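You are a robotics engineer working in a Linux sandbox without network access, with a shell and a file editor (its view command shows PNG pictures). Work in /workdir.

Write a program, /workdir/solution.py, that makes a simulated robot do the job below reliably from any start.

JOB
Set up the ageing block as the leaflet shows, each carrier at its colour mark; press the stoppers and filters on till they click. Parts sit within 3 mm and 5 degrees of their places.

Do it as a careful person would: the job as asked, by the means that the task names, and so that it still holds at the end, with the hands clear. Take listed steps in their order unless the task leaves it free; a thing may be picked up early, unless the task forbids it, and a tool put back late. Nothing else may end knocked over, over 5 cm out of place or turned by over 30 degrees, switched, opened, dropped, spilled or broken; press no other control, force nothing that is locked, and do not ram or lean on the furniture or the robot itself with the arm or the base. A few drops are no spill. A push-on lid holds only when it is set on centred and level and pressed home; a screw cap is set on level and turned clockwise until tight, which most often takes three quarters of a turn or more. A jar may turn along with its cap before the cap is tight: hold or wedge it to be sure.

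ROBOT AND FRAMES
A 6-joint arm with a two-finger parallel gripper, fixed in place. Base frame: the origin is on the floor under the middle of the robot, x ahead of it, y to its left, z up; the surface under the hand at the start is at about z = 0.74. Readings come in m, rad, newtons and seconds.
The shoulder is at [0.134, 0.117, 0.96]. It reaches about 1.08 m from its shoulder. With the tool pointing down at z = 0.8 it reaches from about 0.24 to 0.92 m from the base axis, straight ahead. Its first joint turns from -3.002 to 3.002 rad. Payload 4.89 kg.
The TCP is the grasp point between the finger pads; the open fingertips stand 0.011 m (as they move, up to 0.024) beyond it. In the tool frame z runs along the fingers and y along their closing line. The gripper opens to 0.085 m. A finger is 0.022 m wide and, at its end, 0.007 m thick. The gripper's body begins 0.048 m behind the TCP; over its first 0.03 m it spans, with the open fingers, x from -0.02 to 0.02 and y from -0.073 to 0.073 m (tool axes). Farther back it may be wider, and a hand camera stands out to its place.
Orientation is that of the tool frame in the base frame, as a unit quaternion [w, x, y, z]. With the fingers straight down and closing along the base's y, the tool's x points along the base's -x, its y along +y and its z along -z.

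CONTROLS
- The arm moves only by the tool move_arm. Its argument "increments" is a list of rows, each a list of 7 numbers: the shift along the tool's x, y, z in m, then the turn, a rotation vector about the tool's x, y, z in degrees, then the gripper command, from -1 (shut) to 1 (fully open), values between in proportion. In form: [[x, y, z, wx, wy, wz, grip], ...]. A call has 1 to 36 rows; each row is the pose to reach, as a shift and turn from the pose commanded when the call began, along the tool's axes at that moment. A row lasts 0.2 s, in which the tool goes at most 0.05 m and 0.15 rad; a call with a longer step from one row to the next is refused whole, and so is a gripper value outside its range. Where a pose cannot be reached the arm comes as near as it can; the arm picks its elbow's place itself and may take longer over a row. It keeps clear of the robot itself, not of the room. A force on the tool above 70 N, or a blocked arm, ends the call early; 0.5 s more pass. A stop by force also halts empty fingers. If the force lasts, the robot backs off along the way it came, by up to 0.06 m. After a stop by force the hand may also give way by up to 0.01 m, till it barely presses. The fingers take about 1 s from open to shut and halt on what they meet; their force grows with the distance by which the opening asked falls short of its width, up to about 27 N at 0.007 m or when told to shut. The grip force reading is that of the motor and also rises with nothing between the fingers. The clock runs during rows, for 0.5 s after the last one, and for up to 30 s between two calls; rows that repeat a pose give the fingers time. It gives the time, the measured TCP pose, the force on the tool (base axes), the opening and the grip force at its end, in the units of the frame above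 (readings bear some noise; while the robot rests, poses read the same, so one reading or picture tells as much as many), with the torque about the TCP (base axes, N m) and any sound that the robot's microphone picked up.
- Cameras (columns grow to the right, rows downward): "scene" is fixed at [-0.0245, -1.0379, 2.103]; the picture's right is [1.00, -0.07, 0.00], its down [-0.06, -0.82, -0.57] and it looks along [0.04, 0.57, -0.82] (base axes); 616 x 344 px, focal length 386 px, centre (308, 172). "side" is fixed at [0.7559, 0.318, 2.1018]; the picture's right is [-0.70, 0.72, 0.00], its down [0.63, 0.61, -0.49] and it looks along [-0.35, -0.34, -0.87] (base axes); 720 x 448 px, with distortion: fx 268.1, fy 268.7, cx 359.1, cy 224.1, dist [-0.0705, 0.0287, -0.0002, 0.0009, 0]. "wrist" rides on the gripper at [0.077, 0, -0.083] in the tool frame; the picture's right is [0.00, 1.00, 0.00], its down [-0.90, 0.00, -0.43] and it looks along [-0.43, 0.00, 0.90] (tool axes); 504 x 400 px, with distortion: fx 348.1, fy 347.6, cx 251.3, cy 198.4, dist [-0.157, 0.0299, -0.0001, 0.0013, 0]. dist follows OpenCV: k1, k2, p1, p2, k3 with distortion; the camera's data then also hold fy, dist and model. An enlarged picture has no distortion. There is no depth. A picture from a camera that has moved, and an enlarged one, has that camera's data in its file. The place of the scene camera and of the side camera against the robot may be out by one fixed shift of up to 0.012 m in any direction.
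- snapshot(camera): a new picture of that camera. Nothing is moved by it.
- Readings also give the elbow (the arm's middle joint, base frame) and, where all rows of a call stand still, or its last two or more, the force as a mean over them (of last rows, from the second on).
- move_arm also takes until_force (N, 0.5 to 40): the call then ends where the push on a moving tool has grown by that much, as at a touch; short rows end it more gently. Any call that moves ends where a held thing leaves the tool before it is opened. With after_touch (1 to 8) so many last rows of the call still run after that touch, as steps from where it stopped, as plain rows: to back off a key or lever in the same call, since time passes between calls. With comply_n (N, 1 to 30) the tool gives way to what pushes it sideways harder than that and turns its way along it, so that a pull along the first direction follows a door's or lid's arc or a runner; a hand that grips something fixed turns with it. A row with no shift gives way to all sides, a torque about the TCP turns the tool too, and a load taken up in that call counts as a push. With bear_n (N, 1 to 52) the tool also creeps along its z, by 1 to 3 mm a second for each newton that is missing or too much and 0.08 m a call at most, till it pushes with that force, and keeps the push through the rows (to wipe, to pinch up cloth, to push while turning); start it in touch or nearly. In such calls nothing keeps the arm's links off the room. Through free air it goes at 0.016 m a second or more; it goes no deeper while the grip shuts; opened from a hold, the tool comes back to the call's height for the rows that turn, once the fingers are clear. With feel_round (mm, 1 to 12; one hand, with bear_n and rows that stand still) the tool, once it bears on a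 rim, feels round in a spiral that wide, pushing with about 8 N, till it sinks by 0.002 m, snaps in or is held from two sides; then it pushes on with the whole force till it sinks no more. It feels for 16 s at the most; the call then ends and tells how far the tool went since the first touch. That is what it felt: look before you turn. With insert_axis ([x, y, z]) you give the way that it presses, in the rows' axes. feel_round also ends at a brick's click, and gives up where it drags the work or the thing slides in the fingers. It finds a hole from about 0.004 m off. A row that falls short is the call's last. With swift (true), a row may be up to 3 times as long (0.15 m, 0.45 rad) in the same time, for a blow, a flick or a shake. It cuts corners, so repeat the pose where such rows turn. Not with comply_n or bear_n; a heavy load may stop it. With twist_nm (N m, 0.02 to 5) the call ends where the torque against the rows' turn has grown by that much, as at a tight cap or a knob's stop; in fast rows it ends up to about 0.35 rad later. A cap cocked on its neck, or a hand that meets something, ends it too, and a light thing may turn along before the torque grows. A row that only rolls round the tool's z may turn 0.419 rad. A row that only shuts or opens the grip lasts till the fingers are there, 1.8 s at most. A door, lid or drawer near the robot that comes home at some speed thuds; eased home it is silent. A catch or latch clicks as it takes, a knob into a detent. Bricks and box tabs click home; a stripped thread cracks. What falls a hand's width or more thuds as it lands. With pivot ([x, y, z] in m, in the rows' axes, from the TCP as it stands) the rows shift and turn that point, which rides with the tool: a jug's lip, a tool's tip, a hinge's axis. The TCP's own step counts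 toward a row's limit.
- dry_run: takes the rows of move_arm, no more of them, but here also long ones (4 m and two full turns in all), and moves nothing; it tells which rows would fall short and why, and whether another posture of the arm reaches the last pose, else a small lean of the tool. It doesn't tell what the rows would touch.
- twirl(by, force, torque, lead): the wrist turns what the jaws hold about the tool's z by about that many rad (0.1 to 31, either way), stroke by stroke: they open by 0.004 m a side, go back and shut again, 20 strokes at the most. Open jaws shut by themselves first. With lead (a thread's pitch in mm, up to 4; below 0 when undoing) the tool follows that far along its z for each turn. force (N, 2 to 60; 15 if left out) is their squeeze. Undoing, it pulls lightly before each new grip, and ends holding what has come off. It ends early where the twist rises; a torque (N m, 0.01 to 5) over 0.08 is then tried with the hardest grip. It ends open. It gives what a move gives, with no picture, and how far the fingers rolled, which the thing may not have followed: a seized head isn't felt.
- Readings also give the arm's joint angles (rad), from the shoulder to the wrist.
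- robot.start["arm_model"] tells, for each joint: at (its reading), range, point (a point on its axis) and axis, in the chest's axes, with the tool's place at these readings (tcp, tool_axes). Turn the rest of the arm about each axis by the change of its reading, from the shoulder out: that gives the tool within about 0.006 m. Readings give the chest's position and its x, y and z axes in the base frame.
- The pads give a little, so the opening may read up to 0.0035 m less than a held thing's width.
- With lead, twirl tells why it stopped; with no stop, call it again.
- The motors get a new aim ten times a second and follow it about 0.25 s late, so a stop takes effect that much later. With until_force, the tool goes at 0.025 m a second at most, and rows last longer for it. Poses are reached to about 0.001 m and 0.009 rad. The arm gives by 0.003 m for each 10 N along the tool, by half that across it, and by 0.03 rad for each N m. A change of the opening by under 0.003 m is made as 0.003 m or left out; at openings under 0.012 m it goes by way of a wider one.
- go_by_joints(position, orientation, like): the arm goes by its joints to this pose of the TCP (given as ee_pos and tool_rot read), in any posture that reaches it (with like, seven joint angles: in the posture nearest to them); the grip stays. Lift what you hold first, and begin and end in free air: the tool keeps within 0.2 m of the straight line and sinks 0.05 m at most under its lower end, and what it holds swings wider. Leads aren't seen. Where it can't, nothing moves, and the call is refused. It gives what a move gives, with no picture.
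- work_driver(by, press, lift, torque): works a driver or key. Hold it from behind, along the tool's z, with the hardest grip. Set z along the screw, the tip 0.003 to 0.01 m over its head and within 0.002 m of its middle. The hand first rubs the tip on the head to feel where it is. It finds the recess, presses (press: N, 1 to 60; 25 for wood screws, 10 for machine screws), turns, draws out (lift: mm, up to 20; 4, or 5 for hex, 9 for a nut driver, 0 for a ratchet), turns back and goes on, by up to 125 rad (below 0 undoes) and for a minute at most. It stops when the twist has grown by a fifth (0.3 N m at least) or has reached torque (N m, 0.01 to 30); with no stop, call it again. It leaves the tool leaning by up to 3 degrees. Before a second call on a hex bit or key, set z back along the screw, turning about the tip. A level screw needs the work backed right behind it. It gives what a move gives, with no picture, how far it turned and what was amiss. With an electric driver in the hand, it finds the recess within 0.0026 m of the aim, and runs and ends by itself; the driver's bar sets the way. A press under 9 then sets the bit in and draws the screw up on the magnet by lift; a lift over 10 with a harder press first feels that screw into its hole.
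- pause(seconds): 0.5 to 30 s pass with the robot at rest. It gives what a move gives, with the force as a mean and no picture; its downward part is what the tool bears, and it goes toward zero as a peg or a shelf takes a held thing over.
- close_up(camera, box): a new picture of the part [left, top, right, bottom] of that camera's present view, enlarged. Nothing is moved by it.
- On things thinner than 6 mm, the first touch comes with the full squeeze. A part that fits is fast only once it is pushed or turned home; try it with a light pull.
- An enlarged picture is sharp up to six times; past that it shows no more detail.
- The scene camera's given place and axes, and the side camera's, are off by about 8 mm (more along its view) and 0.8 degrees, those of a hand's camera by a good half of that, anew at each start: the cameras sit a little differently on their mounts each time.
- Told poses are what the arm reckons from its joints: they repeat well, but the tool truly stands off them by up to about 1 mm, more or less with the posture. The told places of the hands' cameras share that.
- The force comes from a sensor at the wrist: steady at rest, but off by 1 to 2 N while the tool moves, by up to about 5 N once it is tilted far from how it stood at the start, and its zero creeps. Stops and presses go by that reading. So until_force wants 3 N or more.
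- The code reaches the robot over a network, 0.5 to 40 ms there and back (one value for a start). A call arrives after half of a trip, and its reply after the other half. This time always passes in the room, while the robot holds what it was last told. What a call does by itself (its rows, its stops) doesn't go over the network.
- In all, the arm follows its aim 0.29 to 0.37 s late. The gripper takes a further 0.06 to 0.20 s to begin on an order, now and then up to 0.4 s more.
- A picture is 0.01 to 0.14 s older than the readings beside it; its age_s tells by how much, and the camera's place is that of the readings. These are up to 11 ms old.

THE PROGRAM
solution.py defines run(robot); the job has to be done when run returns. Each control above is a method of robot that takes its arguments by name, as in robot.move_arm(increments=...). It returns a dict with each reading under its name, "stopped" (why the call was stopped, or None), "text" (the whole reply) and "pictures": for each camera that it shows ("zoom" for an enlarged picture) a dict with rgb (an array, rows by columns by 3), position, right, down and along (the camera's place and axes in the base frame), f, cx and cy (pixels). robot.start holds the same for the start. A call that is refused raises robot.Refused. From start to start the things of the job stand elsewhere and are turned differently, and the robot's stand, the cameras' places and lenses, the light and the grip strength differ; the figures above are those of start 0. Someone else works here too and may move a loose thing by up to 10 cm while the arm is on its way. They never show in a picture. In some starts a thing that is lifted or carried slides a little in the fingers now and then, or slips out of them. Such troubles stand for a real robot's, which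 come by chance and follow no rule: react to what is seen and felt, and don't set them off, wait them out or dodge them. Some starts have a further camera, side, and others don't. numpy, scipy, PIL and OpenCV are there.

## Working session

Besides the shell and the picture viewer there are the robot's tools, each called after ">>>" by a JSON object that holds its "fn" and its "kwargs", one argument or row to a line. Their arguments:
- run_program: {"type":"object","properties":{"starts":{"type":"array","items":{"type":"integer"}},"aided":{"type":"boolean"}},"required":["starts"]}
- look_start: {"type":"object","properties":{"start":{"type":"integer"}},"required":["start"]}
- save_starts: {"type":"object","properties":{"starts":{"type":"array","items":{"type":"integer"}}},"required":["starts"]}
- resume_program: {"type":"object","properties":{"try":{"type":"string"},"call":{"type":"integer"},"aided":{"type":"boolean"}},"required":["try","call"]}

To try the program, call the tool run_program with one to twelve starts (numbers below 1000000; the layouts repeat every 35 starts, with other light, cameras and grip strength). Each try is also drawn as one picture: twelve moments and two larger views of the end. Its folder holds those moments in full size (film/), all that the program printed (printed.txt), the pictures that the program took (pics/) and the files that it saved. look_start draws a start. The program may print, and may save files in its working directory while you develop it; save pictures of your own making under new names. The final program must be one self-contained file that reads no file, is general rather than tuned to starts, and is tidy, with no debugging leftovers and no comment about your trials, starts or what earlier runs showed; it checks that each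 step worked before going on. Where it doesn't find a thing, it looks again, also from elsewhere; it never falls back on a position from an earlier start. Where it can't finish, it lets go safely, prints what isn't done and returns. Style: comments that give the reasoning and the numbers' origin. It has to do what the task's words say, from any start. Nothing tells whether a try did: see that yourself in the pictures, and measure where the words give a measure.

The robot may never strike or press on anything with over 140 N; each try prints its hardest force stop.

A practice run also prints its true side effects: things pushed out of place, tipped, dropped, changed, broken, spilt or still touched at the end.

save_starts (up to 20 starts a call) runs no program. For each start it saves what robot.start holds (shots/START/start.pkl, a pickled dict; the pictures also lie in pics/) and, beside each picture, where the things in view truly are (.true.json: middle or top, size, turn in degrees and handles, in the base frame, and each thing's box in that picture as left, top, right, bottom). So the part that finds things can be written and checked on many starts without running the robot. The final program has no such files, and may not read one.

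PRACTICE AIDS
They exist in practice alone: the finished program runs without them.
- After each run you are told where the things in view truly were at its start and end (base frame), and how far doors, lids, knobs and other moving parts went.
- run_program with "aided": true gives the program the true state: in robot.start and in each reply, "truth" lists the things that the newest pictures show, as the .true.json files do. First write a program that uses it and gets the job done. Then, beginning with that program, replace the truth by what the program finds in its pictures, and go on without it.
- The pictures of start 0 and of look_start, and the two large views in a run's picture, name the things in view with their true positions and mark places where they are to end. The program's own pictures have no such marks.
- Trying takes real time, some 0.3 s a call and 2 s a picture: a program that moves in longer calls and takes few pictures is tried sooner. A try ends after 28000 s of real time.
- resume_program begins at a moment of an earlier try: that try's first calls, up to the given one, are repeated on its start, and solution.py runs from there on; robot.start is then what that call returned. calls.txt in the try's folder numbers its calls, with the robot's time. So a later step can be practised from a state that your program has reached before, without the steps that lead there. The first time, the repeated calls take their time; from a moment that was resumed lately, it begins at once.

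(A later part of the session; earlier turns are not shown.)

View /workdir/pics/m.png

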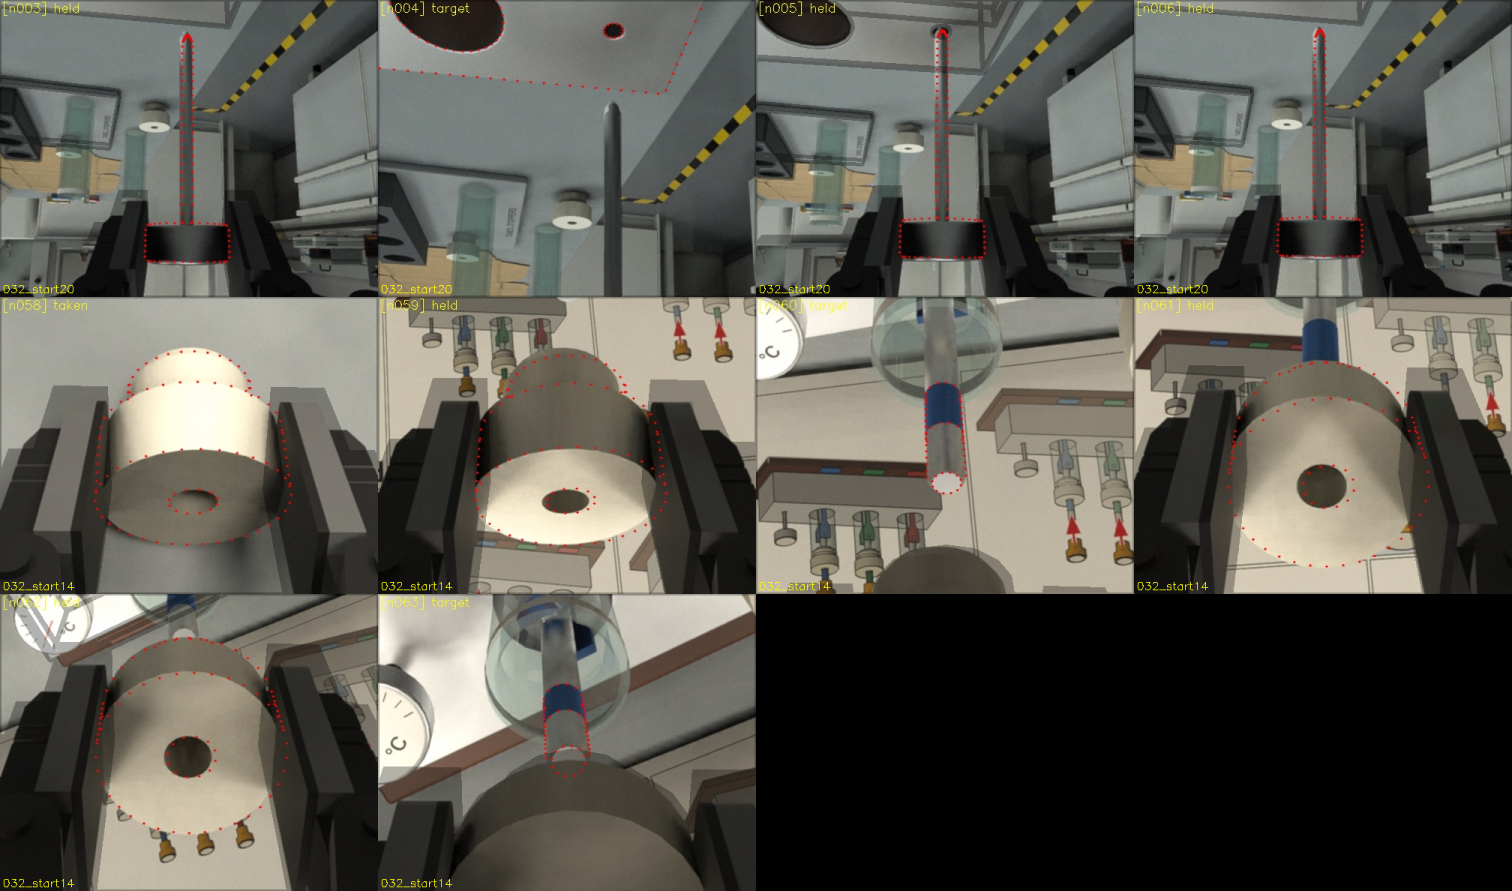

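```bash
cd /workdir; cat build.sh; wc -l src/*
```

```text
#!/bin/sh
# build.sh [extra file]: solution.py = src/*.py (+ a practice driver)
cat src/*.py $1 > solution.py && python3 -m py_compile solution.py
    88 src/a_head.py
    62 src/b_arm.py
   223 src/c_picture.py
   200 src/d_shapes.py
   164 src/e_world.py
   202 src/f_motion.py
   193 src/g_survey.py
    73 src/h_clutter.py
   191 src/i_grips.py
   318 src/j_find.py
   381 src/k_hands.py
   159 src/l_job.py
  2254 total
```

```bash
cd /workdir; cat src/a_head* src/b_arm* src/c_picture*
```

```text
"""Sets up the air ageing block as its leaflet shows."""
import functools
import itertools

import cv2
import numpy as np
from scipy import fft, ndimage
from scipy.optimize import least_squares
from scipy.spatial import cKDTree
from scipy.spatial.transform import Rotation

UP = np.array([0.0, 0.0, 1.0])
BENCH = 0.74


# ---------------------------------------------------------------- geometry

def norm(v):
    return np.sqrt((v * v).sum(-1))


def unit(v):
    return v / np.maximum(norm(v), 1e-12)[..., None]


def turn(rotvec):
    return Rotation.from_rotvec(rotvec).as_matrix()


def rotvec(matrix):
    return Rotation.from_matrix(matrix).as_rotvec()


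def level(yaw):
    """The level direction at this yaw."""
    return np.stack([np.cos(yaw), np.sin(yaw), np.zeros_like(yaw)], -1)


def frame(axis, side):
    """Axes with z along axis and y as near to side as can be."""
    y = unit(side - (side * axis).sum(-1, keepdims=True) * axis)
    axis = np.broadcast_to(axis, y.shape)
    return np.stack([np.cross(y, axis), y, axis], -1)


def angle(a, b):
    return np.degrees(np.arccos(np.clip((a * b).sum(-1), -1, 1)))


def grid(*ranges):
    return np.stack(np.meshgrid(*ranges, indexing="ij"), -1).reshape(-1, len(ranges))


def span(low, high, step):
    return np.linspace(low, high, int(np.ceil((high - low) / step - 1e-9)) + 1)


def best_of(found):
    """Of (score, thing) pairs, the one with the highest score."""
    return max(found, key=lambda pair: pair[0])


class Pose:
    """A place and axes (columns)."""

    def __init__(self, at, axes):
        self.at, self.axes = np.asarray(at, float), np.asarray(axes, float)

    @property
    def axis(self):
        return self.axes[:, 2]

    def __call__(self, points):
        return np.asarray(points) @ self.axes.T + self.at

    def __mul__(self, other):
        return Pose(self(other.at), self.axes @ other.axes)

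    def inverse(self):
        return Pose(-self.at @ self.axes, self.axes.T)

    def shifted(self, by):
        return Pose(self.at + by, self.axes)

    def nudged(self, step):
        """Shifted by step[:3] and turned by step[3:], both in the outer axes."""
        return Pose(self.at + step[:3], turn(step[3:6]) @ self.axes)


# ---------------------------------------------------------------- the arm's shape

# Link lengths and joint ranges, worked out from robot.start["arm_model"].
SHOULDER = np.array([0.06, 0.0, 0.96])
UPPER, FORE, SIDE, WRIST, HAND = 0.425, 0.392, 0.134, 0.100, 0.242
# The ranges are narrowed to stay off the ends, the stretched elbow and the wrist's dead points.
JOINT_LOW = np.array([-2.6, -1.2, 0.16, -1.05, 0.45, -2.92])
JOINT_HIGH = np.array([2.6, 1.85, 2.55, 4.3, 2.69, 2.92])


def forward(q):
    """Joint angles (..., 6) -> TCP, tool axes and the chain elbow, wrist 1, wrist 2, wrist 3."""
    q = np.asarray(q, float)
    sin, cos = (lambda a: np.sin(a)[..., None]), (lambda a: np.cos(a)[..., None])
    out, side = level(q[..., 0]), level(q[..., 0] + np.pi / 2)
    fore, pitch = q[..., 1] + q[..., 2], q[..., 1] + q[..., 2] - q[..., 3]
    link = cos(pitch) * out - sin(pitch) * UP
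    z = sin(q[..., 4]) * np.cross(side, link) + cos(q[..., 4]) * side
    x = -cos(q[..., 5]) * link - sin(q[..., 5]) * np.cross(z, link)
    elbow = SHOULDER + UPPER * (sin(q[..., 1]) * out + cos(q[..., 1]) * UP)
    first = elbow + FORE * (sin(fore) * out + cos(fore) * UP)
    second = first + SIDE * side
    third = second + WRIST * link
    return third + HAND * z, np.stack([x, np.cross(z, x), z], -1), (elbow, first, second, third)


def inverse(at, axes):
    """Joint angles (elbow up) for TCP poses, and whether they lie within range."""
    x, z = axes[..., 0], axes[..., 2]
    wrist = at - HAND * z - SHOULDER
    q0 = np.arctan2(wrist[..., 1], wrist[..., 0]) - np.arcsin(SIDE / np.maximum(norm(wrist[..., :2]), SIDE))
    out, side = level(q0), level(q0 + np.pi / 2)
    pitch = np.arctan2(-(z * out).sum(-1), -z[..., 2])
    link = np.cos(pitch)[..., None] * out - np.sin(pitch)[..., None] * UP
    rest = wrist - WRIST * link
    far, high = (rest * out).sum(-1), rest[..., 2]
    bend = np.clip((far ** 2 + high ** 2 - UPPER ** 2 - FORE ** 2) / (2 * UPPER * FORE), -1, 1)
    q2 = np.arccos(bend)
    q1 = np.arctan2(far, high) - np.arctan2(FORE * np.sin(q2), UPPER + FORE * bend)
    q4 = np.arccos(np.clip((z * side).sum(-1), -1, 1))
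    q5 = np.arctan2(-(x * np.cross(z, link)).sum(-1), -(x * link).sum(-1))
    q = np.stack([q0, q1, q2, q1 + q2 - pitch, q4, q5], -1)
    return q, ((q > JOINT_LOW) & (q < JOINT_HIGH)).all(-1)


def tip_depth(opening):
    """How far the fingertips stand beyond the TCP: 0.024 shut, 0.011 open, on the links' arc."""
    return np.sqrt(0.057 ** 2 - (opening / 2 - 0.0058) ** 2) - 0.0327


def finger_boxes(opening):
    """Pads, outer links and knuckles of both fingers as (low, high) corners in the tool frame."""
    half, tip = opening / 2, tip_depth(opening)
    wide = 0.064 + 0.11 * opening
    one = [((-0.011, half, tip - 0.020), (0.011, half + 0.008, tip)),
           ((-0.011, half, tip - 0.038), (0.011, half + 0.012, tip - 0.020)),
           ((-0.018, half + 0.002, tip - 0.056), (0.018, half + 0.028, tip - 0.038)),
           ((-0.020, 0.0, -0.100), (0.020, wide, -0.048))]
    other = [((lo[0], -hi[1], lo[2]), (hi[0], -lo[1], hi[2])) for lo, hi in one]
    return np.array(one + other)


# ---------------------------------------------------------------- pictures

class Picture:
    """A wrist picture without distortion, with its camera's pose and the fingers masked."""

    def __init__(self, data, tool, opening, eye):
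        self.rgb = np.ascontiguousarray(data["rgb"])
        self.height, self.width = self.rgb.shape[:2]
        self.f = data["f"]
        # The given centre counts from the picture's corner; indices count from a pixel's middle.
        self.centre = np.array([data["cx"], data["cy"]]) - 0.5
        if "dist" in data:
            lens = np.array([[self.f, 0, self.centre[0]], [0, data["fy"], self.centre[1]], [0, 0, 1]])
            plain = np.array([[self.f, 0, self.centre[0]], [0, self.f, self.centre[1]], [0, 0, 1]])
            maps = cv2.initUndistortRectifyMap(lens, np.asarray(data["dist"], float), None, plain,
                                               (self.width, self.height), cv2.CV_32FC1)
            self.rgb = cv2.remap(self.rgb, *maps, cv2.INTER_CUBIC, borderMode=cv2.BORDER_REPLICATE)
        axes = np.column_stack([data["right"], data["down"], data["along"]])
        self.told = Pose(data["position"], Rotation.from_matrix(axes).as_matrix())
        self.mount(eye)
        self.open = np.pad(np.ones((self.height - 4, self.width - 4), bool), 2)
        for low, high in finger_boxes(opening):
            self.cover(tool(grid(*zip(low - 0.001, high + 0.001))))

    def mount(self, eye):
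        """Corrects the told camera pose by eye, a shift and a turn in the camera's axes."""
        self.camera = self.told * Pose(eye[:3], turn(eye[3:]))

    def cover(self, corners):
        """Leaves out what lies behind the convex thing with these corners."""
        mask = np.zeros(self.open.shape, np.uint8)
        cv2.fillConvexPoly(mask, cv2.convexHull(np.clip(self.project(corners), -9999, 9999).astype(np.int32)), 1)
        self.leave_out(mask)

    def strike_out(self, lines):
        """Leaves out these lines (each an array of points) and 0.0012 m on both sides of them."""
        mask = np.zeros(self.open.shape, np.uint8)
        for line in lines:
            if ((line - self.camera.at) @ self.camera.axis > 0.03).all():
                pixels = np.clip(np.round(self.project(line)), -9999, 9999).astype(np.int32)
                cv2.polylines(mask, [pixels], False, 1, max(int(0.0024 * self.scale(line.mean(0))), 3))
        self.leave_out(mask)

    def leave_out(self, mask):
        self.open &= mask == 0
        self.edges.cache_clear()

    def project(self, points):
        local = (points - self.camera.at) @ self.camera.axes
        return local[..., :2] / np.maximum(local[..., 2:], 1e-3) * self.f + self.centre

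    def ray(self, pixels):
        plane = (np.asarray(pixels, float) - self.centre) / self.f
        return unit(plane @ self.camera.axes[:, :2].T + self.camera.axes[:, 2])

    def on_level(self, pixels, z):
        """Where the pixels' rays meet the level plane at height z."""
        rays = self.ray(pixels)
        return self.camera.at + rays * ((z - self.camera.at[2]) / np.minimum(rays[..., 2], -1e-3))[..., None]

    def scale(self, point):
        """Pixels per metre at the point."""
        return self.f / max((point - self.camera.at) @ self.camera.axes[:, 2], 0.02)

    def index(self, pixels):
        """Rows and columns; what falls outside lands on the masked border."""
        return (np.clip(pixels[..., 1] + 0.5, 0, self.height - 1).astype(np.intp),
                np.clip(pixels[..., 0] + 0.5, 0, self.width - 1).astype(np.intp))

    def shows(self, points):
        return self.open[self.index(self.project(points))]

    # Derived images are large, so only those used last are kept.
    @functools.lru_cache(8)
    def smooth(self, blur=1.0):
        return cv2.GaussianBlur(self.rgb.astype(np.float32), (0, 0), blur)

    def colours(self, points):
        """The colours at those of the points that the picture shows."""
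        index = self.index(self.project(points))
        return self.smooth()[index][self.open[index]]

    def slopes(self, blur):
        """The squares of the gradients as complex numbers, summed over the colours."""
        image = contrast(self.smooth(blur))
        return ((cv2.Sobel(image, -1, 1, 0) + 1j * cv2.Sobel(image, -1, 0, 1)) ** 2).sum(-1) / 64

    def grain(self):
        """The slope (grey levels a pixel) below which an edge can't be told from the grain."""
        power = np.abs(self.slopes(1.0))
        return float(np.clip(4.5 * np.sqrt(np.percentile(power[self.open] if self.open.any() else power, 30)), 1.2, 5))

    def sharp_edges(self):
        """Edge directions as complex numbers: twice the gradient's angle, length up to 1.

        The length saturates so that faint glass counts like a black hole."""
        field = self.slopes(1.0)
        # A shadow's soft edge is as steep in a blurred picture; only what a sharp one adds counts.
        power = np.maximum(np.sqrt(np.abs(field)) - np.sqrt(np.abs(self.slopes(3.5))), 0) ** 2
        floor = np.maximum((0.75 * self.grain) ** 2, 0.35 * cv2.dilate(power, np.ones((3, 3))))
        return (field * power / (power + floor) / (0.75 * np.abs(field) + 1e-9)).astype(np.complex64)

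    @functools.lru_cache(12)
    def edges(self, spread):
        """The edge directions widened by spread (pixels), for a coarse search."""
        sharp = self.sharp_edges * self.open
        soft = cv2.GaussianBlur(np.dstack([sharp.real, sharp.imag]), (0, 0), spread)
        field = (soft[..., 0] + 1j * soft[..., 1]) * float(np.hypot(1, spread / 1.5))
        return field / np.maximum(1, np.abs(field)) * self.open


def contrast(rgb):
    """Brightness and two colour differences; colour is weighted up, since shadows have none."""
    mix = np.array([[0.33, 0.9, -0.4], [0.34, -0.9, -0.4], [0.33, 0.0, 0.8]], np.float32)
    return rgb @ mix


def sample(image, pixels):
    """Bilinear samples at an (n, m, 2) array of pixels."""
    pixels = pixels.astype(np.float32)
    return cv2.remap(image, pixels[..., 0], pixels[..., 1], cv2.INTER_LINEAR, borderMode=cv2.BORDER_REPLICATE)


def trace(picture, points, tangents):
    """Outline points in a picture, with their unit normals there."""
    pixels = picture.project(points)
    along = unit(picture.project(points + 1e-4 * tangents) - pixels)
    return pixels, np.stack([-along[..., 1], along[..., 0]], -1)


def agreement(picture, points, tangents, spread):
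    """From -1 to 1 for each outline point: how well an edge of the picture runs along there."""
    pixels, normals = trace(picture, points, tangents)
    return (picture.edges(spread)[picture.index(pixels)] * (normals[..., 0] - 1j * normals[..., 1]) ** 2).real


def nearest_edges(picture, pixels, normals, reach):
    """For each outline point the offset (pixels) of the likeliest edge across it, and a weight."""
    steps = np.arange(-np.ceil(reach) - 2, np.ceil(reach) + 2.1, 0.5)
    line = pixels[:, None] + steps[None, :, None] * normals[:, None]
    along = np.stack([normals[:, 1], -normals[:, 0]], -1)[:, None]
    rows = [contrast(sample(picture.smooth(0.8), line + k * along)) for k in (-1.5, 0, 1.5)]
    mean = sum(rows) / 3
    slope = norm(mean[:, 2:] - mean[:, :-2])
    askew = norm(rows[2] - rows[0])[:, 1:-1] / 3
    middle, before, after = slope[:, 1:-1], slope[:, :-2], slope[:, 2:]
    peak = (middle >= before) & (middle > after) & (askew[:, 1:-1] < 0.6 * middle)
    peak &= picture.open[picture.index(line[:, 2:-2])]
    strength = peak * middle ** 2 / (middle ** 2 + (1.5 * picture.grain) ** 2)
    best = (strength * middle ** 0.25 * np.exp(-(steps[2:-2] / reach) ** 2)).argmax(1)
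    pick = np.arange(len(pixels)), best
    bow = np.minimum(before[pick] - 2 * middle[pick] + after[pick], -1e-6)
    return steps[2:-2][best] + np.clip(0.25 * (before[pick] - after[pick]) / bow, -0.25, 0.25), strength[pick]


def fit_outline(outline, leeway, pictures, reaches, noise=0.0004):
    """Fits parameters so that an outline falls on the pictures' edges (Gauss-Newton).

    outline(x, picture) gives points, tangents and which are in sight; x starts at 0 and is held
    there with the deviations in leeway. reaches (m) say how far edges are sought in each round.
    Returns x, its deviations and the share of the outline that lies on edges in each picture."""
    leeway = np.asarray(leeway, float)
    x, free = np.zeros(len(leeway)), np.flatnonzero(leeway)
    deviation, shares = leeway.copy(), np.zeros(len(pictures))
    for reach in reaches:
        slopes, offsets, weights, widths = [], [], [], []
        for k, picture in enumerate(pictures):
            points, tangents, seen = outline(x, picture)
            seen = seen & picture.shows(points)
            shares[k] = 0
            if seen.sum() < 8:
                continue
            pixels, normals = trace(picture, points[seen], tangents[seen])
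            scale = picture.scale(points[seen].mean(0))
            width = max(reach * scale, 1.5)
            offset, weight = nearest_edges(picture, pixels, normals, width)
            shares[k] = np.mean(weight * (np.abs(offset) < max(0.0006 * scale, 1.2)))
            slope = np.empty((len(pixels), len(free)))
            for column, j in enumerate(free):
                moved = outline(x + 1e-5 * (np.arange(len(x)) == j), picture)[0]
                slope[:, column] = ((picture.project(moved[seen]) - pixels) * normals).sum(1) / 1e-5
            spread = np.hypot(noise * scale, 0.7)
            slopes.append(slope / spread), offsets.append(offset / spread)
            weights.append(weight), widths.append(np.full(len(offset), 0.35 * width / spread))
        if not slopes:
            break
        slope, offset, weight, width = map(np.concatenate, (slopes, offsets, weights, widths))
        step, prior = np.zeros(len(free)), leeway[free] ** -2.0
        for loosen in (3, 2, 1, 1, 1):
            robust = weight / (1 + ((offset - slope @ step) / (loosen * width)) ** 2) ** 2
            normal = slope.T @ (slope * robust[:, None]) + np.diag(prior)
            step = np.linalg.solve(normal, slope.T @ (robust * offset) - prior * x[free])
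        x[free] += step
        deviation[free] = np.sqrt(np.diag(np.linalg.inv(normal)))
    return x, deviation, shares


def circle(centre, radius, count):
    """Points and tangents of a level circle."""
    turns = np.linspace(0, 2 * np.pi, 2 * count + 1)[1::2]
    return np.asarray(centre) + radius * level(turns), level(turns + np.pi / 2)


def polyline(corners, step):
    """Points and tangents along straight stretches, short of their corners."""
    points, tangents = [], []
    for a, b in zip(np.array(corners[:-1], float), np.array(corners[1:], float)):
        count = max(int(round(norm(b - a) / step)), 1)
        points.append(a + (b - a) * ((np.arange(count) + 0.5) / count)[:, None])
        tangents.append(np.tile(unit(b - a), (count, 1)))
    return np.vstack(points), np.vstack(tangents)


def rectangle(x0, x1, y0, y1, z, step):
    return polyline([(x0, y0, z), (x1, y0, z), (x1, y1, z), (x0, y1, z), (x0, y0, z)], step)


def joined(curves):
    return tuple(np.concatenate(column) for column in zip(*curves))
```

```bash
cd /workdir; cat src/d_shapes* src/e_world*
```

```text
# ---------------------------------------------------------------- the things' shapes
# All sizes were measured on enlarged pictures of the parts.

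class Fixture:
    """The block or a board: boxes to keep clear of, and the outline of its level top."""

    def __init__(self, name, top, boxes, holes):
        self.name, self.top, self.holes = name, top, np.array(holes)
        self.boxes = [np.array(box) for box in boxes]
        (x0, y0, _), (x1, y1, _) = self.boxes[0]
        self.points, self.tangents = joined(
            [rectangle(x0, x1, y0, y1, 0, 0.005)]
            + [circle((x, 0, 0), radius, max(int(2200 * radius), 12)) for x, radius in holes])
        # Every edge that it has, as lines of points.
        self.lines = [circle((x, 0, 0), radius, 24)[0][np.arange(25) % 24] for x, radius in holes]
        for box in self.boxes:
            corners = grid(*box.T)
            self.lines += [corners[[a, b]] for a, b in itertools.combinations(range(8), 2) if a ^ b in (1, 2, 4)]

    def outline(self, pose):
        return pose(self.points), self.tangents @ pose.axes.T, np.ones(len(self.points), bool)


# A fixture's origin is the middle of its top, x along its holes, with the small hole at +x.
BLOCK = Fixture("ageing block", 0.797,
                [((-0.115, -0.03, -0.057), (0.115, 0.03, 0)), ((-0.13, -0.055, -0.057), (0.13, 0.055, -0.045))],
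                [(-0.082, 0.0168), (-0.022, 0.0168), (0.038, 0.0168), (0.090, 0.0031)])
TUBE_BOARD = Fixture("tube board", 0.778,
                     [((-0.1, -0.025, -0.03), (0.1, 0.025, 0)), ((-0.105, -0.13, -0.038), (0.105, 0.04, -0.03))],
                     [(-0.07, 0.017), (0.0, 0.017), (0.07, 0.017)])
CARRIER_BOARD = Fixture("carrier board", 0.778,
                        [((-0.125, -0.02, -0.03), (0.125, 0.02, 0)), ((-0.13, -0.13, -0.038), (0.13, 0.04, -0.03))],
                        [(-0.10, 0.0125), (-0.03, 0.0125), (0.04, 0.0125), (0.105, 0.0031)])
BOARD = 0.008


class Kind:
    """A part that is round about its z axis; z points up when it sits in the block.

    solids: stacked cylinders (from z, to z, radius). rims: circles that show (z, radius).
    rests: how it can rest on a level top (tilt in degrees, height of its middle).
    leans: the same where one end is on something else.
    handles: the heights on its axis at which the fingers may take it, the best first.
    seat: how high its middle sits over the block's top. sink: how far it slides in to get there.
    sure: the least score of match() in close views that shows it to be there.
    soft: a hard grip would squash it."""

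    def __init__(self, name, solids, rims, rests=(), handles=(), seat=0.0, sink=0.0, sure=0.0,
                 leans=(), cone=None, plates=None, coloured=None, soft=False, glass=False, clicks=False):
        self.name, self.solids, self.rests, self.leans, self.handles = name, np.array(solids), rests, list(leans), handles
        self.seat, self.sink, self.sure, self.soft, self.glass, self.clicks = seat, sink, sure, soft, glass, clicks
        self.half = self.solids[:, 1].max()
        self.radius = self.solids[:, 2].max()
        self.plates, self.circles = plates, rims
        self.rims = joined([circle(UP, 0, 0)] + [circle((0, 0, z), r, int(np.clip(2400 * r, 12, 36))) for z, r in rims])
        # The side lines, as height, radius and slope; where they lie depends on the line of sight.
        self.sides = np.array([(z, r, 0) for low, high, r in solids if high - low > 0.005
                               for z in span(low + 0.0015, high - 0.0015, max(0.002, (high - low) / 24))])
        if cone is not None:
            (z, r), (dz, dr) = cone[0], np.subtract(cone[1], cone[0])
            self.sides = np.vstack([self.sides, [(z + k * dz, r + k * dr, dr / dz) for k in span(0.1, 0.9, 0.16)]])
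        coloured = solids if coloured is None else coloured
        self.inner = np.vstack([circle((0, 0, z), 0.7 * r, 6)[0] for low, high, r in coloured
                                for z in span(low + 0.0015, high - 0.0015, 0.012)])
        self.outer = np.vstack([circle((0, 0, z), r + 0.005, 12)[0] for low, high, r in coloured
                                for z in span(low, high, 0.012)]
                               + [circle((0, 0, z), r, 6)[0] for low, high, r in coloured for z in (low - 0.005, high + 0.005)])

    def outline(self, pose, camera):
        """Points and tangents of the edges, and which of them the part leaves in sight."""
        eye = pose.inverse()(camera)
        toward, far = np.arctan2(eye[1], eye[0]), np.hypot(eye[0], eye[1])
        # The rims are turned toward the camera, so that the part's own spin doesn't count.
        spin = np.column_stack([level(toward), level(toward + np.pi / 2), UP])
        curves = [(self.rims[0] @ spin.T, self.rims[1] @ spin.T)]
        z, r, slope = self.sides.T
        for sign in (-1, 1):
            out = level(toward + sign * np.arccos(np.clip((r + slope * (eye[2] - z)) / max(far, 1e-6), -1, 1)))
            curves.append((r[:, None] * out + z[:, None] * UP, unit(UP + slope[:, None] * out)))
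        if self.plates is not None:
            curves.append(self.plates.edges(eye))
        points, tangents = joined(curves)
        seen = ~self.hides(points, eye)
        if self.plates is not None:
            seen &= ~self.plates.hides(points, eye)
        if self.glass:
            # A tube's two ends show through the glass; the far side of its band only from above.
            seen |= (np.abs(points[:, 2]) > self.half - 0.001) | (unit(eye - self.half * UP)[2] > 0.6)
        # An edge that runs along the line of sight shows no direction.
        seen &= np.abs((unit(eye - points) * tangents).sum(1)) < 0.985
        return pose(points), tangents @ pose.axes.T, seen

    def surround(self, pose, camera):
        """Points inside the part's coloured stretches, and points that show just beside them."""
        eye = pose.inverse()(camera)
        beside = ~self.hides(self.outer + 0.2 * unit(self.outer - eye), eye, -0.0025)
        return pose(self.inner), pose(self.outer[beside])

    def hides(self, points, eye, inset=0.0003):
        """Whether the lines from points to eye (both in the part's frame) pass through the part."""
        way = eye - points
        rise = np.where(np.abs(way[:, 2]) < 1e-9, 1e-9, way[:, 2])
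        closest = -(points[:, :2] * way[:, :2]).sum(1) / np.maximum((way[:, :2] ** 2).sum(1), 1e-12)
        hidden = np.zeros(len(points), bool)
        for low, high, radius in self.solids:
            a, b = (low + inset - points[:, 2]) / rise, (high - inset - points[:, 2]) / rise
            first, last = np.maximum(np.minimum(a, b), 0), np.minimum(np.maximum(a, b), 1)
            at = np.clip(closest, first, last)
            hidden |= (first < last) & (norm(points[:, :2] + at[:, None] * way[:, :2]) < radius - inset)
        return hidden

    def spheres(self):
        """Centres and radii of spheres that about fill the part."""
        return np.array([(0, 0, z, r) for low, high, r in self.solids
                         for z in span(min(low + r, (low + high) / 2), max(high - r, (low + high) / 2), 0.012)])


class Specimens:
    """The two dumb-bell strips on a carrier, down to their necks; they are 0.002 m thick."""

    SIDE, HEIGHTS, HALF_WIDTHS = 0.007, (-0.039, -0.0205, -0.0105, 0.0035), (0.003, 0.003, 0.007, 0.007)

    def __init__(self, step):
        half = list(zip(self.HALF_WIDTHS, self.HEIGHTS))
        line = [(-x, z) for x, z in half] + half[::-1]
        self.points, self.tangents = joined([polyline([(x, y, z) for x, z in line], step) for y in (-self.SIDE, self.SIDE)])

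    def edges(self, eye):
        """Points and tangents of their outlines: where a narrow face shows, that is its far edge."""
        way, across = eye - self.points, np.array([0, 1.0, 0])
        shows = np.sign((np.cross(self.tangents, across) * way).sum(1))
        return self.points - 0.001 * np.outer(np.sign(way[:, 1]) * shows, across), self.tangents

    def hides(self, points, eye):
        way, hidden = eye - points, np.zeros(len(points), bool)
        for y in (-self.SIDE, self.SIDE):
            share = (y - points[:, 1]) / np.where(np.abs(way[:, 1]) < 1e-9, 1e-9, way[:, 1])
            x, _, z = (points + share[:, None] * way).T
            hidden |= ((share > 0) & (np.abs(y - points[:, 1]) > 0.002)
                       & (np.abs(x) < np.interp(z, self.HEIGHTS, self.HALF_WIDTHS, right=0)))
        return hidden


THERMOMETER = Kind("thermometer",
                   solids=[(-0.0435, -0.0405, 0.001), (-0.0405, 0.0315, 0.002), (0.0315, 0.0435, 0.0145)],
                   rims=[(-0.0435, 0.0007), (0.0315, 0.0141), (0.0433, 0.0138)], cone=[(-0.0435, 0.0007), (-0.0405, 0.002)],
                   rests=[(81, 0.009)], leans=[(75, 0.005), (87, 0.0125)], handles=[0.0375],
                   seat=-0.001, sink=0.045, sure=0.39)
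TUBE = Kind("tube", solids=[(-0.055, 0.055, 0.016)],
            rims=[(-0.0545, 0.0156), (0.046, 0.0161), (0.051, 0.0161), (0.0552, 0.016)],
            rests=[(0, 0.055), (90, 0.016)], leans=[(40, 0.052), (52, 0.046), (64, 0.038), (77, 0.028)],
            handles=[0.040, 0.022, 0.0, -0.022, -0.040], seat=0.010, sink=0.045, sure=0.68, glass=True)
CARRIER = Kind("carrier", solids=[(-0.075, -0.072, 0.012), (-0.072, 0.075, 0.004)],
               rims=[(-0.072, 0.012), (0.047, 0.004), (0.061, 0.004), (0.0753, 0.003)],
               rests=[(0, 0.075), (93, 0.009)], handles=[0.060, 0.045], seat=0.034, sink=0.107, sure=0.62,
               plates=Specimens(0.0025), coloured=[(-0.035, 0.003, 0.009), (0.047, 0.061, 0.004)])
# The stretches of a carrier that show above its stopper, and through the tube below it.
WAIST = Kind("specimens", solids=[(-0.030, 0.014, 0.004)], rims=[], plates=Specimens(0.0012))
STEM = Kind("stem", solids=[(0.046, 0.075, 0.004)], rims=CARRIER.circles[1:])
STOPPER = Kind("stopper", solids=[(-0.014, 0.0, 0.0128), (0.0, 0.014, 0.018)],
               rims=[(-0.014, 0.0046), (-0.0118, 0.0126), (0.0, 0.018), (0.014, 0.018), (0.014, 0.0046)],
               rests=[(0, 0.014), (70, 0.016), (90, 0.018), (180, 0.014)], handles=[0.007],
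               seat=0.066, sink=0.057, sure=0.72, soft=True, clicks=True)
FILTER = Kind("filter", solids=[(-0.012, 0.002, 0.008), (0.002, 0.012, 0.012)],
              rims=[(-0.012, 0.0045), (-0.012, 0.0079), (0.0022, 0.0119), (0.0118, 0.0118), (0.0126, 0.0096)],
              rests=[(0, 0.012), (74, 0.011), (90, 0.012), (180, 0.012)], handles=[0.007],
              seat=0.109, sink=0.013, sure=0.9, clicks=True)


def tilted(tilt, yaw):
    """Axes whose z leans by tilt (degrees) toward yaw (rad)."""
    return turn(yaw * UP) @ turn([0, np.radians(tilt), 0])


class Part:
    """A loose part; its pose is None while it is held or lost."""

    def __init__(self, kind, pose=None):
        self.kind, self.pose = kind, pose
        self.hue, self.placed = None, False

    def __str__(self):
        return self.kind.name

    def gaps(self, points):
        """About how far the points are from the part."""
        spheres = self.kind.spheres()
        return (norm(points[:, None] - self.pose(spheres[:, :3])) - spheres[:, 3]).min(1)


class Socket:
    """A hole in the block, the hue of its mark and the parts that sit there, by kind."""

    def __init__(self, name, x):
        self.name, self.x = name, x
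        self.hue, self.parts = None, {}

    def seat(self, block, kind):
        return Pose(block([self.x, 0, kind.seat]), block.axes)

# ---------------------------------------------------------------- room to move

@functools.lru_cache(64)
def hand_spheres(opening):
    """Spheres (centre in the tool frame, radius) that cover the hand; the fingers come first."""
    half, tip = opening / 2, tip_depth(opening)
    finger = [(x, half + y, tip, 0.0) for x in (-0.0105, 0.0105) for y in (0.0, 0.007)]
    finger += [(x, half + r, tip - back, r) for x in (-0.007, 0.0, 0.007)
               for back, r in ((0.004, 0.004), (0.011, 0.004), (0.019, 0.005), (0.029, 0.006))]
    finger += [(x, half + 0.014, tip - 0.049, 0.014) for x in (-0.005, 0.005)]
    finger += [(0.0, y, z, 0.021) for y in (0.022, 0.043 + 0.11 * opening) for z in (-0.067, -0.087)]
    body = [(0.0, 0.0, -0.068, 0.021)] + [(0.0, 0.0, z, 0.043) for z in span(-0.27, -0.105, 0.03)]
    body += [(0.083, 0.0, -0.095, 0.023), (0.055, 0.0, -0.11, 0.012)]
    body += [(-0.043, y, z, 0.017) for y in (-0.009, 0.009) for z in (-0.09, -0.11)]
    return np.array(finger + [(x, -y, z, r) for x, y, z, r in finger] + body)


FINGER_SPHERES = 44


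def fingertips(opening):
    """The middles of the fingers' ends in the tool frame."""
    return np.array([(0, side * (opening / 2 + 0.0035), tip_depth(opening)) for side in (-1, 1)])


def arm_spheres(q):
    """Centres and radii of spheres over the wrist and the forearm."""
    elbow, first, second, third = forward(q)[2]
    links = [(second, third, (-0.2, 0.2, 0.6), 0.045), (first, second, (-0.1, 0.3, 0.65), 0.048),
             (first, elbow, (0.12, 0.25, 0.4, 0.6), 0.045)]
    return (np.stack([a + (b - a) * share for a, b, shares, _ in links for share in shares], -2),
            np.array([radius for _, _, shares, radius in links for _ in shares]))


class World:
    """What is known to stand on the bench."""

    CELL = 0.008

    def __init__(self):
        self.fixtures, self.parts = {}, []
        self.cloud, self.clutter, self.bench_colour = None, None, None
        self.corner = np.array([-0.4, -1.4, BENCH])
        # How far the hand may be planned into the clutter's outline.
        self.brush = 0.0
        # Where the fingertips were at grips that failed: something too low to be mapped may lie there.
        self.snags = np.empty((0, 3))

    def move_block(self, pose):
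        """What sits in the block goes along with it."""
        step = pose * self.fixtures.get(BLOCK, pose).inverse()
        self.fixtures[BLOCK] = pose
        for part in self.parts:
            if part.placed:
                part.pose = step * part.pose

    def solids(self, skip=(), boards=True):
        """Each solid's pose and half sizes: three for a box, radius and half height if round."""
        for fixture, pose in self.fixtures.items():
            for low, high in fixture.boxes[:2 if boards or fixture is BLOCK else 1]:
                yield Pose(pose((low + high) / 2), pose.axes), (high - low) / 2
        for part in self.parts:
            if part not in skip and part.pose is not None:
                for low, high, radius in part.kind.solids:
                    yield (Pose(part.pose((low + high) / 2 * UP), part.pose.axes),
                           np.array([radius, (high - low) / 2]))
                if part.kind.plates is not None:
                    yield Pose(part.pose(-0.035 * UP), part.pose.axes), np.array([0.011, 0.035])

    def gaps(self, points, skip=(), within=0.09, boards=True):
        """Distances from points to the nearest known thing, the bench top aside."""
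        flat = points.reshape(-1, 3)
        gap = np.full(len(flat), within)
        low, high = flat.min(0, initial=9) - within, flat.max(0, initial=-9) + within
        for pose, half in self.solids(skip, boards):
            if (pose.at + norm(half) < low).any() or (pose.at - norm(half) > high).any():
                continue
            near = np.flatnonzero((np.abs(flat - pose.at) < norm(half) + within).all(1))
            local = np.abs((flat[near] - pose.at) @ pose.axes)
            if len(half) == 2:
                local = np.stack([np.hypot(local[:, 0], local[:, 1]), local[:, 2]], 1)
            over = local - half
            gap[near] = np.minimum(gap[near], norm(np.maximum(over, 0)) + np.minimum(over.max(1), 0))
        return gap.reshape(points.shape[:-1])

    def clutter_gaps(self, points):
        """Distances from points to whatever else the stereo pictures showed."""
        if self.clutter is None:
            return np.ones(points.shape[:-1])
        cells = (points.reshape(-1, 3) - self.corner) / self.CELL - 0.5
        return ndimage.map_coordinates(self.clutter, cells.T, order=1, mode="nearest").reshape(points.shape[:-1])

    def set_clutter(self, points):
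        """Takes all beneath these points as solid."""
        shape = (225, 350, 70)
        cells = np.floor((points - self.corner) / self.CELL).astype(int)
        cells = cells[((cells >= 0) & (cells < shape)).all(1)]
        top = np.full(shape[:2], -1)
        np.maximum.at(top, (cells[:, 0], cells[:, 1]), cells[:, 2])
        # Plain faces give no points, and the fingers hide the tops of tall things: gaps of
        # 0.04 m are closed, and of 0.13 m between what stands over 0.16 m high.
        top = np.maximum(ndimage.grey_closing(top, size=5), ndimage.grey_closing(np.where(top > 20, top, -1), size=17))
        # Squared distances within each level, then across to the levels below; 0.1 m is far enough.
        far = 13
        levels = np.dstack([cv2.distanceTransform(np.uint8(top < k), cv2.DIST_L2, cv2.DIST_MASK_PRECISE)
                            for k in range(shape[2])]).clip(0, far) ** 2
        for k in reversed(range(shape[2])):
            steps = np.arange(min(k, far) + 1)
            levels[..., k] = (np.sqrt((levels[..., k - steps] + steps ** 2).min(-1)) - 0.5) * self.CELL
        self.clutter = levels

    def room(self, q, opening, skip=(), load=None):
        """The least clearance of the fingers and of the rest of the robot at joint angles q (n, 6).

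        load: spheres of a held part, in the tool frame; they count with the rest."""
        at, axes, _ = forward(q)
        spheres = hand_spheres(opening) if load is None else np.vstack([hand_spheres(opening), load])
        links, link_radii = arm_spheres(q)
        centres = np.concatenate([at[:, None] + spheres[:, :3] @ axes.transpose(0, 2, 1), links], 1)
        radii = np.concatenate([spheres[:, 3], link_radii])
        gap = np.minimum(self.gaps(centres, skip, within=0.08), centres[..., 2] - BENCH) - radii
        other = self.clutter_gaps(centres) - radii + self.brush
        # The stereo points are only good to some 8 mm, so fingers may come that much nearer.
        return (np.minimum(gap, other + 0.008)[:, :FINGER_SPHERES].min(1),
                np.minimum(gap, other)[:, FINGER_SPHERES:].min(1))

    def in_sight(self, points, camera, skip=(), clutter=True):
        """Whether no known thing stands between each point and the camera (glass doesn't count)."""
        skip = list(skip) + [part for part in self.parts if part.kind.glass]
        steps = np.concatenate([span(0.004, 0.06, 0.004), span(0.066, 0.2, 0.007)])
        line = points[..., None, :] + steps[:, None] * unit(camera - points)[..., None, :]
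        clear = self.gaps(line, skip, within=0.002).min(-1) > 0
        # Clutter is mapped coarsely, so only what lies well inside it counts as hidden.
        return clear & (self.clutter_gaps(line[..., 6::2, :]).min(-1) > -0.003) if clutter else clear

    def loose(self):
        """The parts whose places are known and that don't sit in the block yet."""
        return [part for part in self.parts if part.pose is not None and not part.placed]

    def strike_out(self, picture):
        """Takes the fixtures' edges out of a picture, so that no part is fitted to them."""
        picture.strike_out([pose(line) for fixture, pose in self.fixtures.items() for line in fixture.lines])
        return picture

    def taken(self, part, pose):
        """Whether the part at this pose would run through another one."""
        others = World()
        others.parts = [other for other in self.parts if other is not part and not other.placed]
        return others.gaps(pose(part.kind.spheres()[:, :3])).min() < 0.001

    def floors(self, place):
        """The heights on which something at this place may rest."""
        low = float(self.floor(place))
        return sorted({low, max(low, float(self.floor(place, 0)))})

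    def floor(self, points, box=1):
        """The height under each point of the bench or a fixture's base (box 1) or top (box 0)."""
        height = np.full(np.shape(points)[:-1], BENCH)
        for fixture, pose in self.fixtures.items():
            low, high = fixture.boxes[box]
            local = pose.inverse()(points)[..., :2]
            height = np.where(((local > low[:2]) & (local < high[:2])).all(-1), fixture.top + high[2], height)
        return height
```

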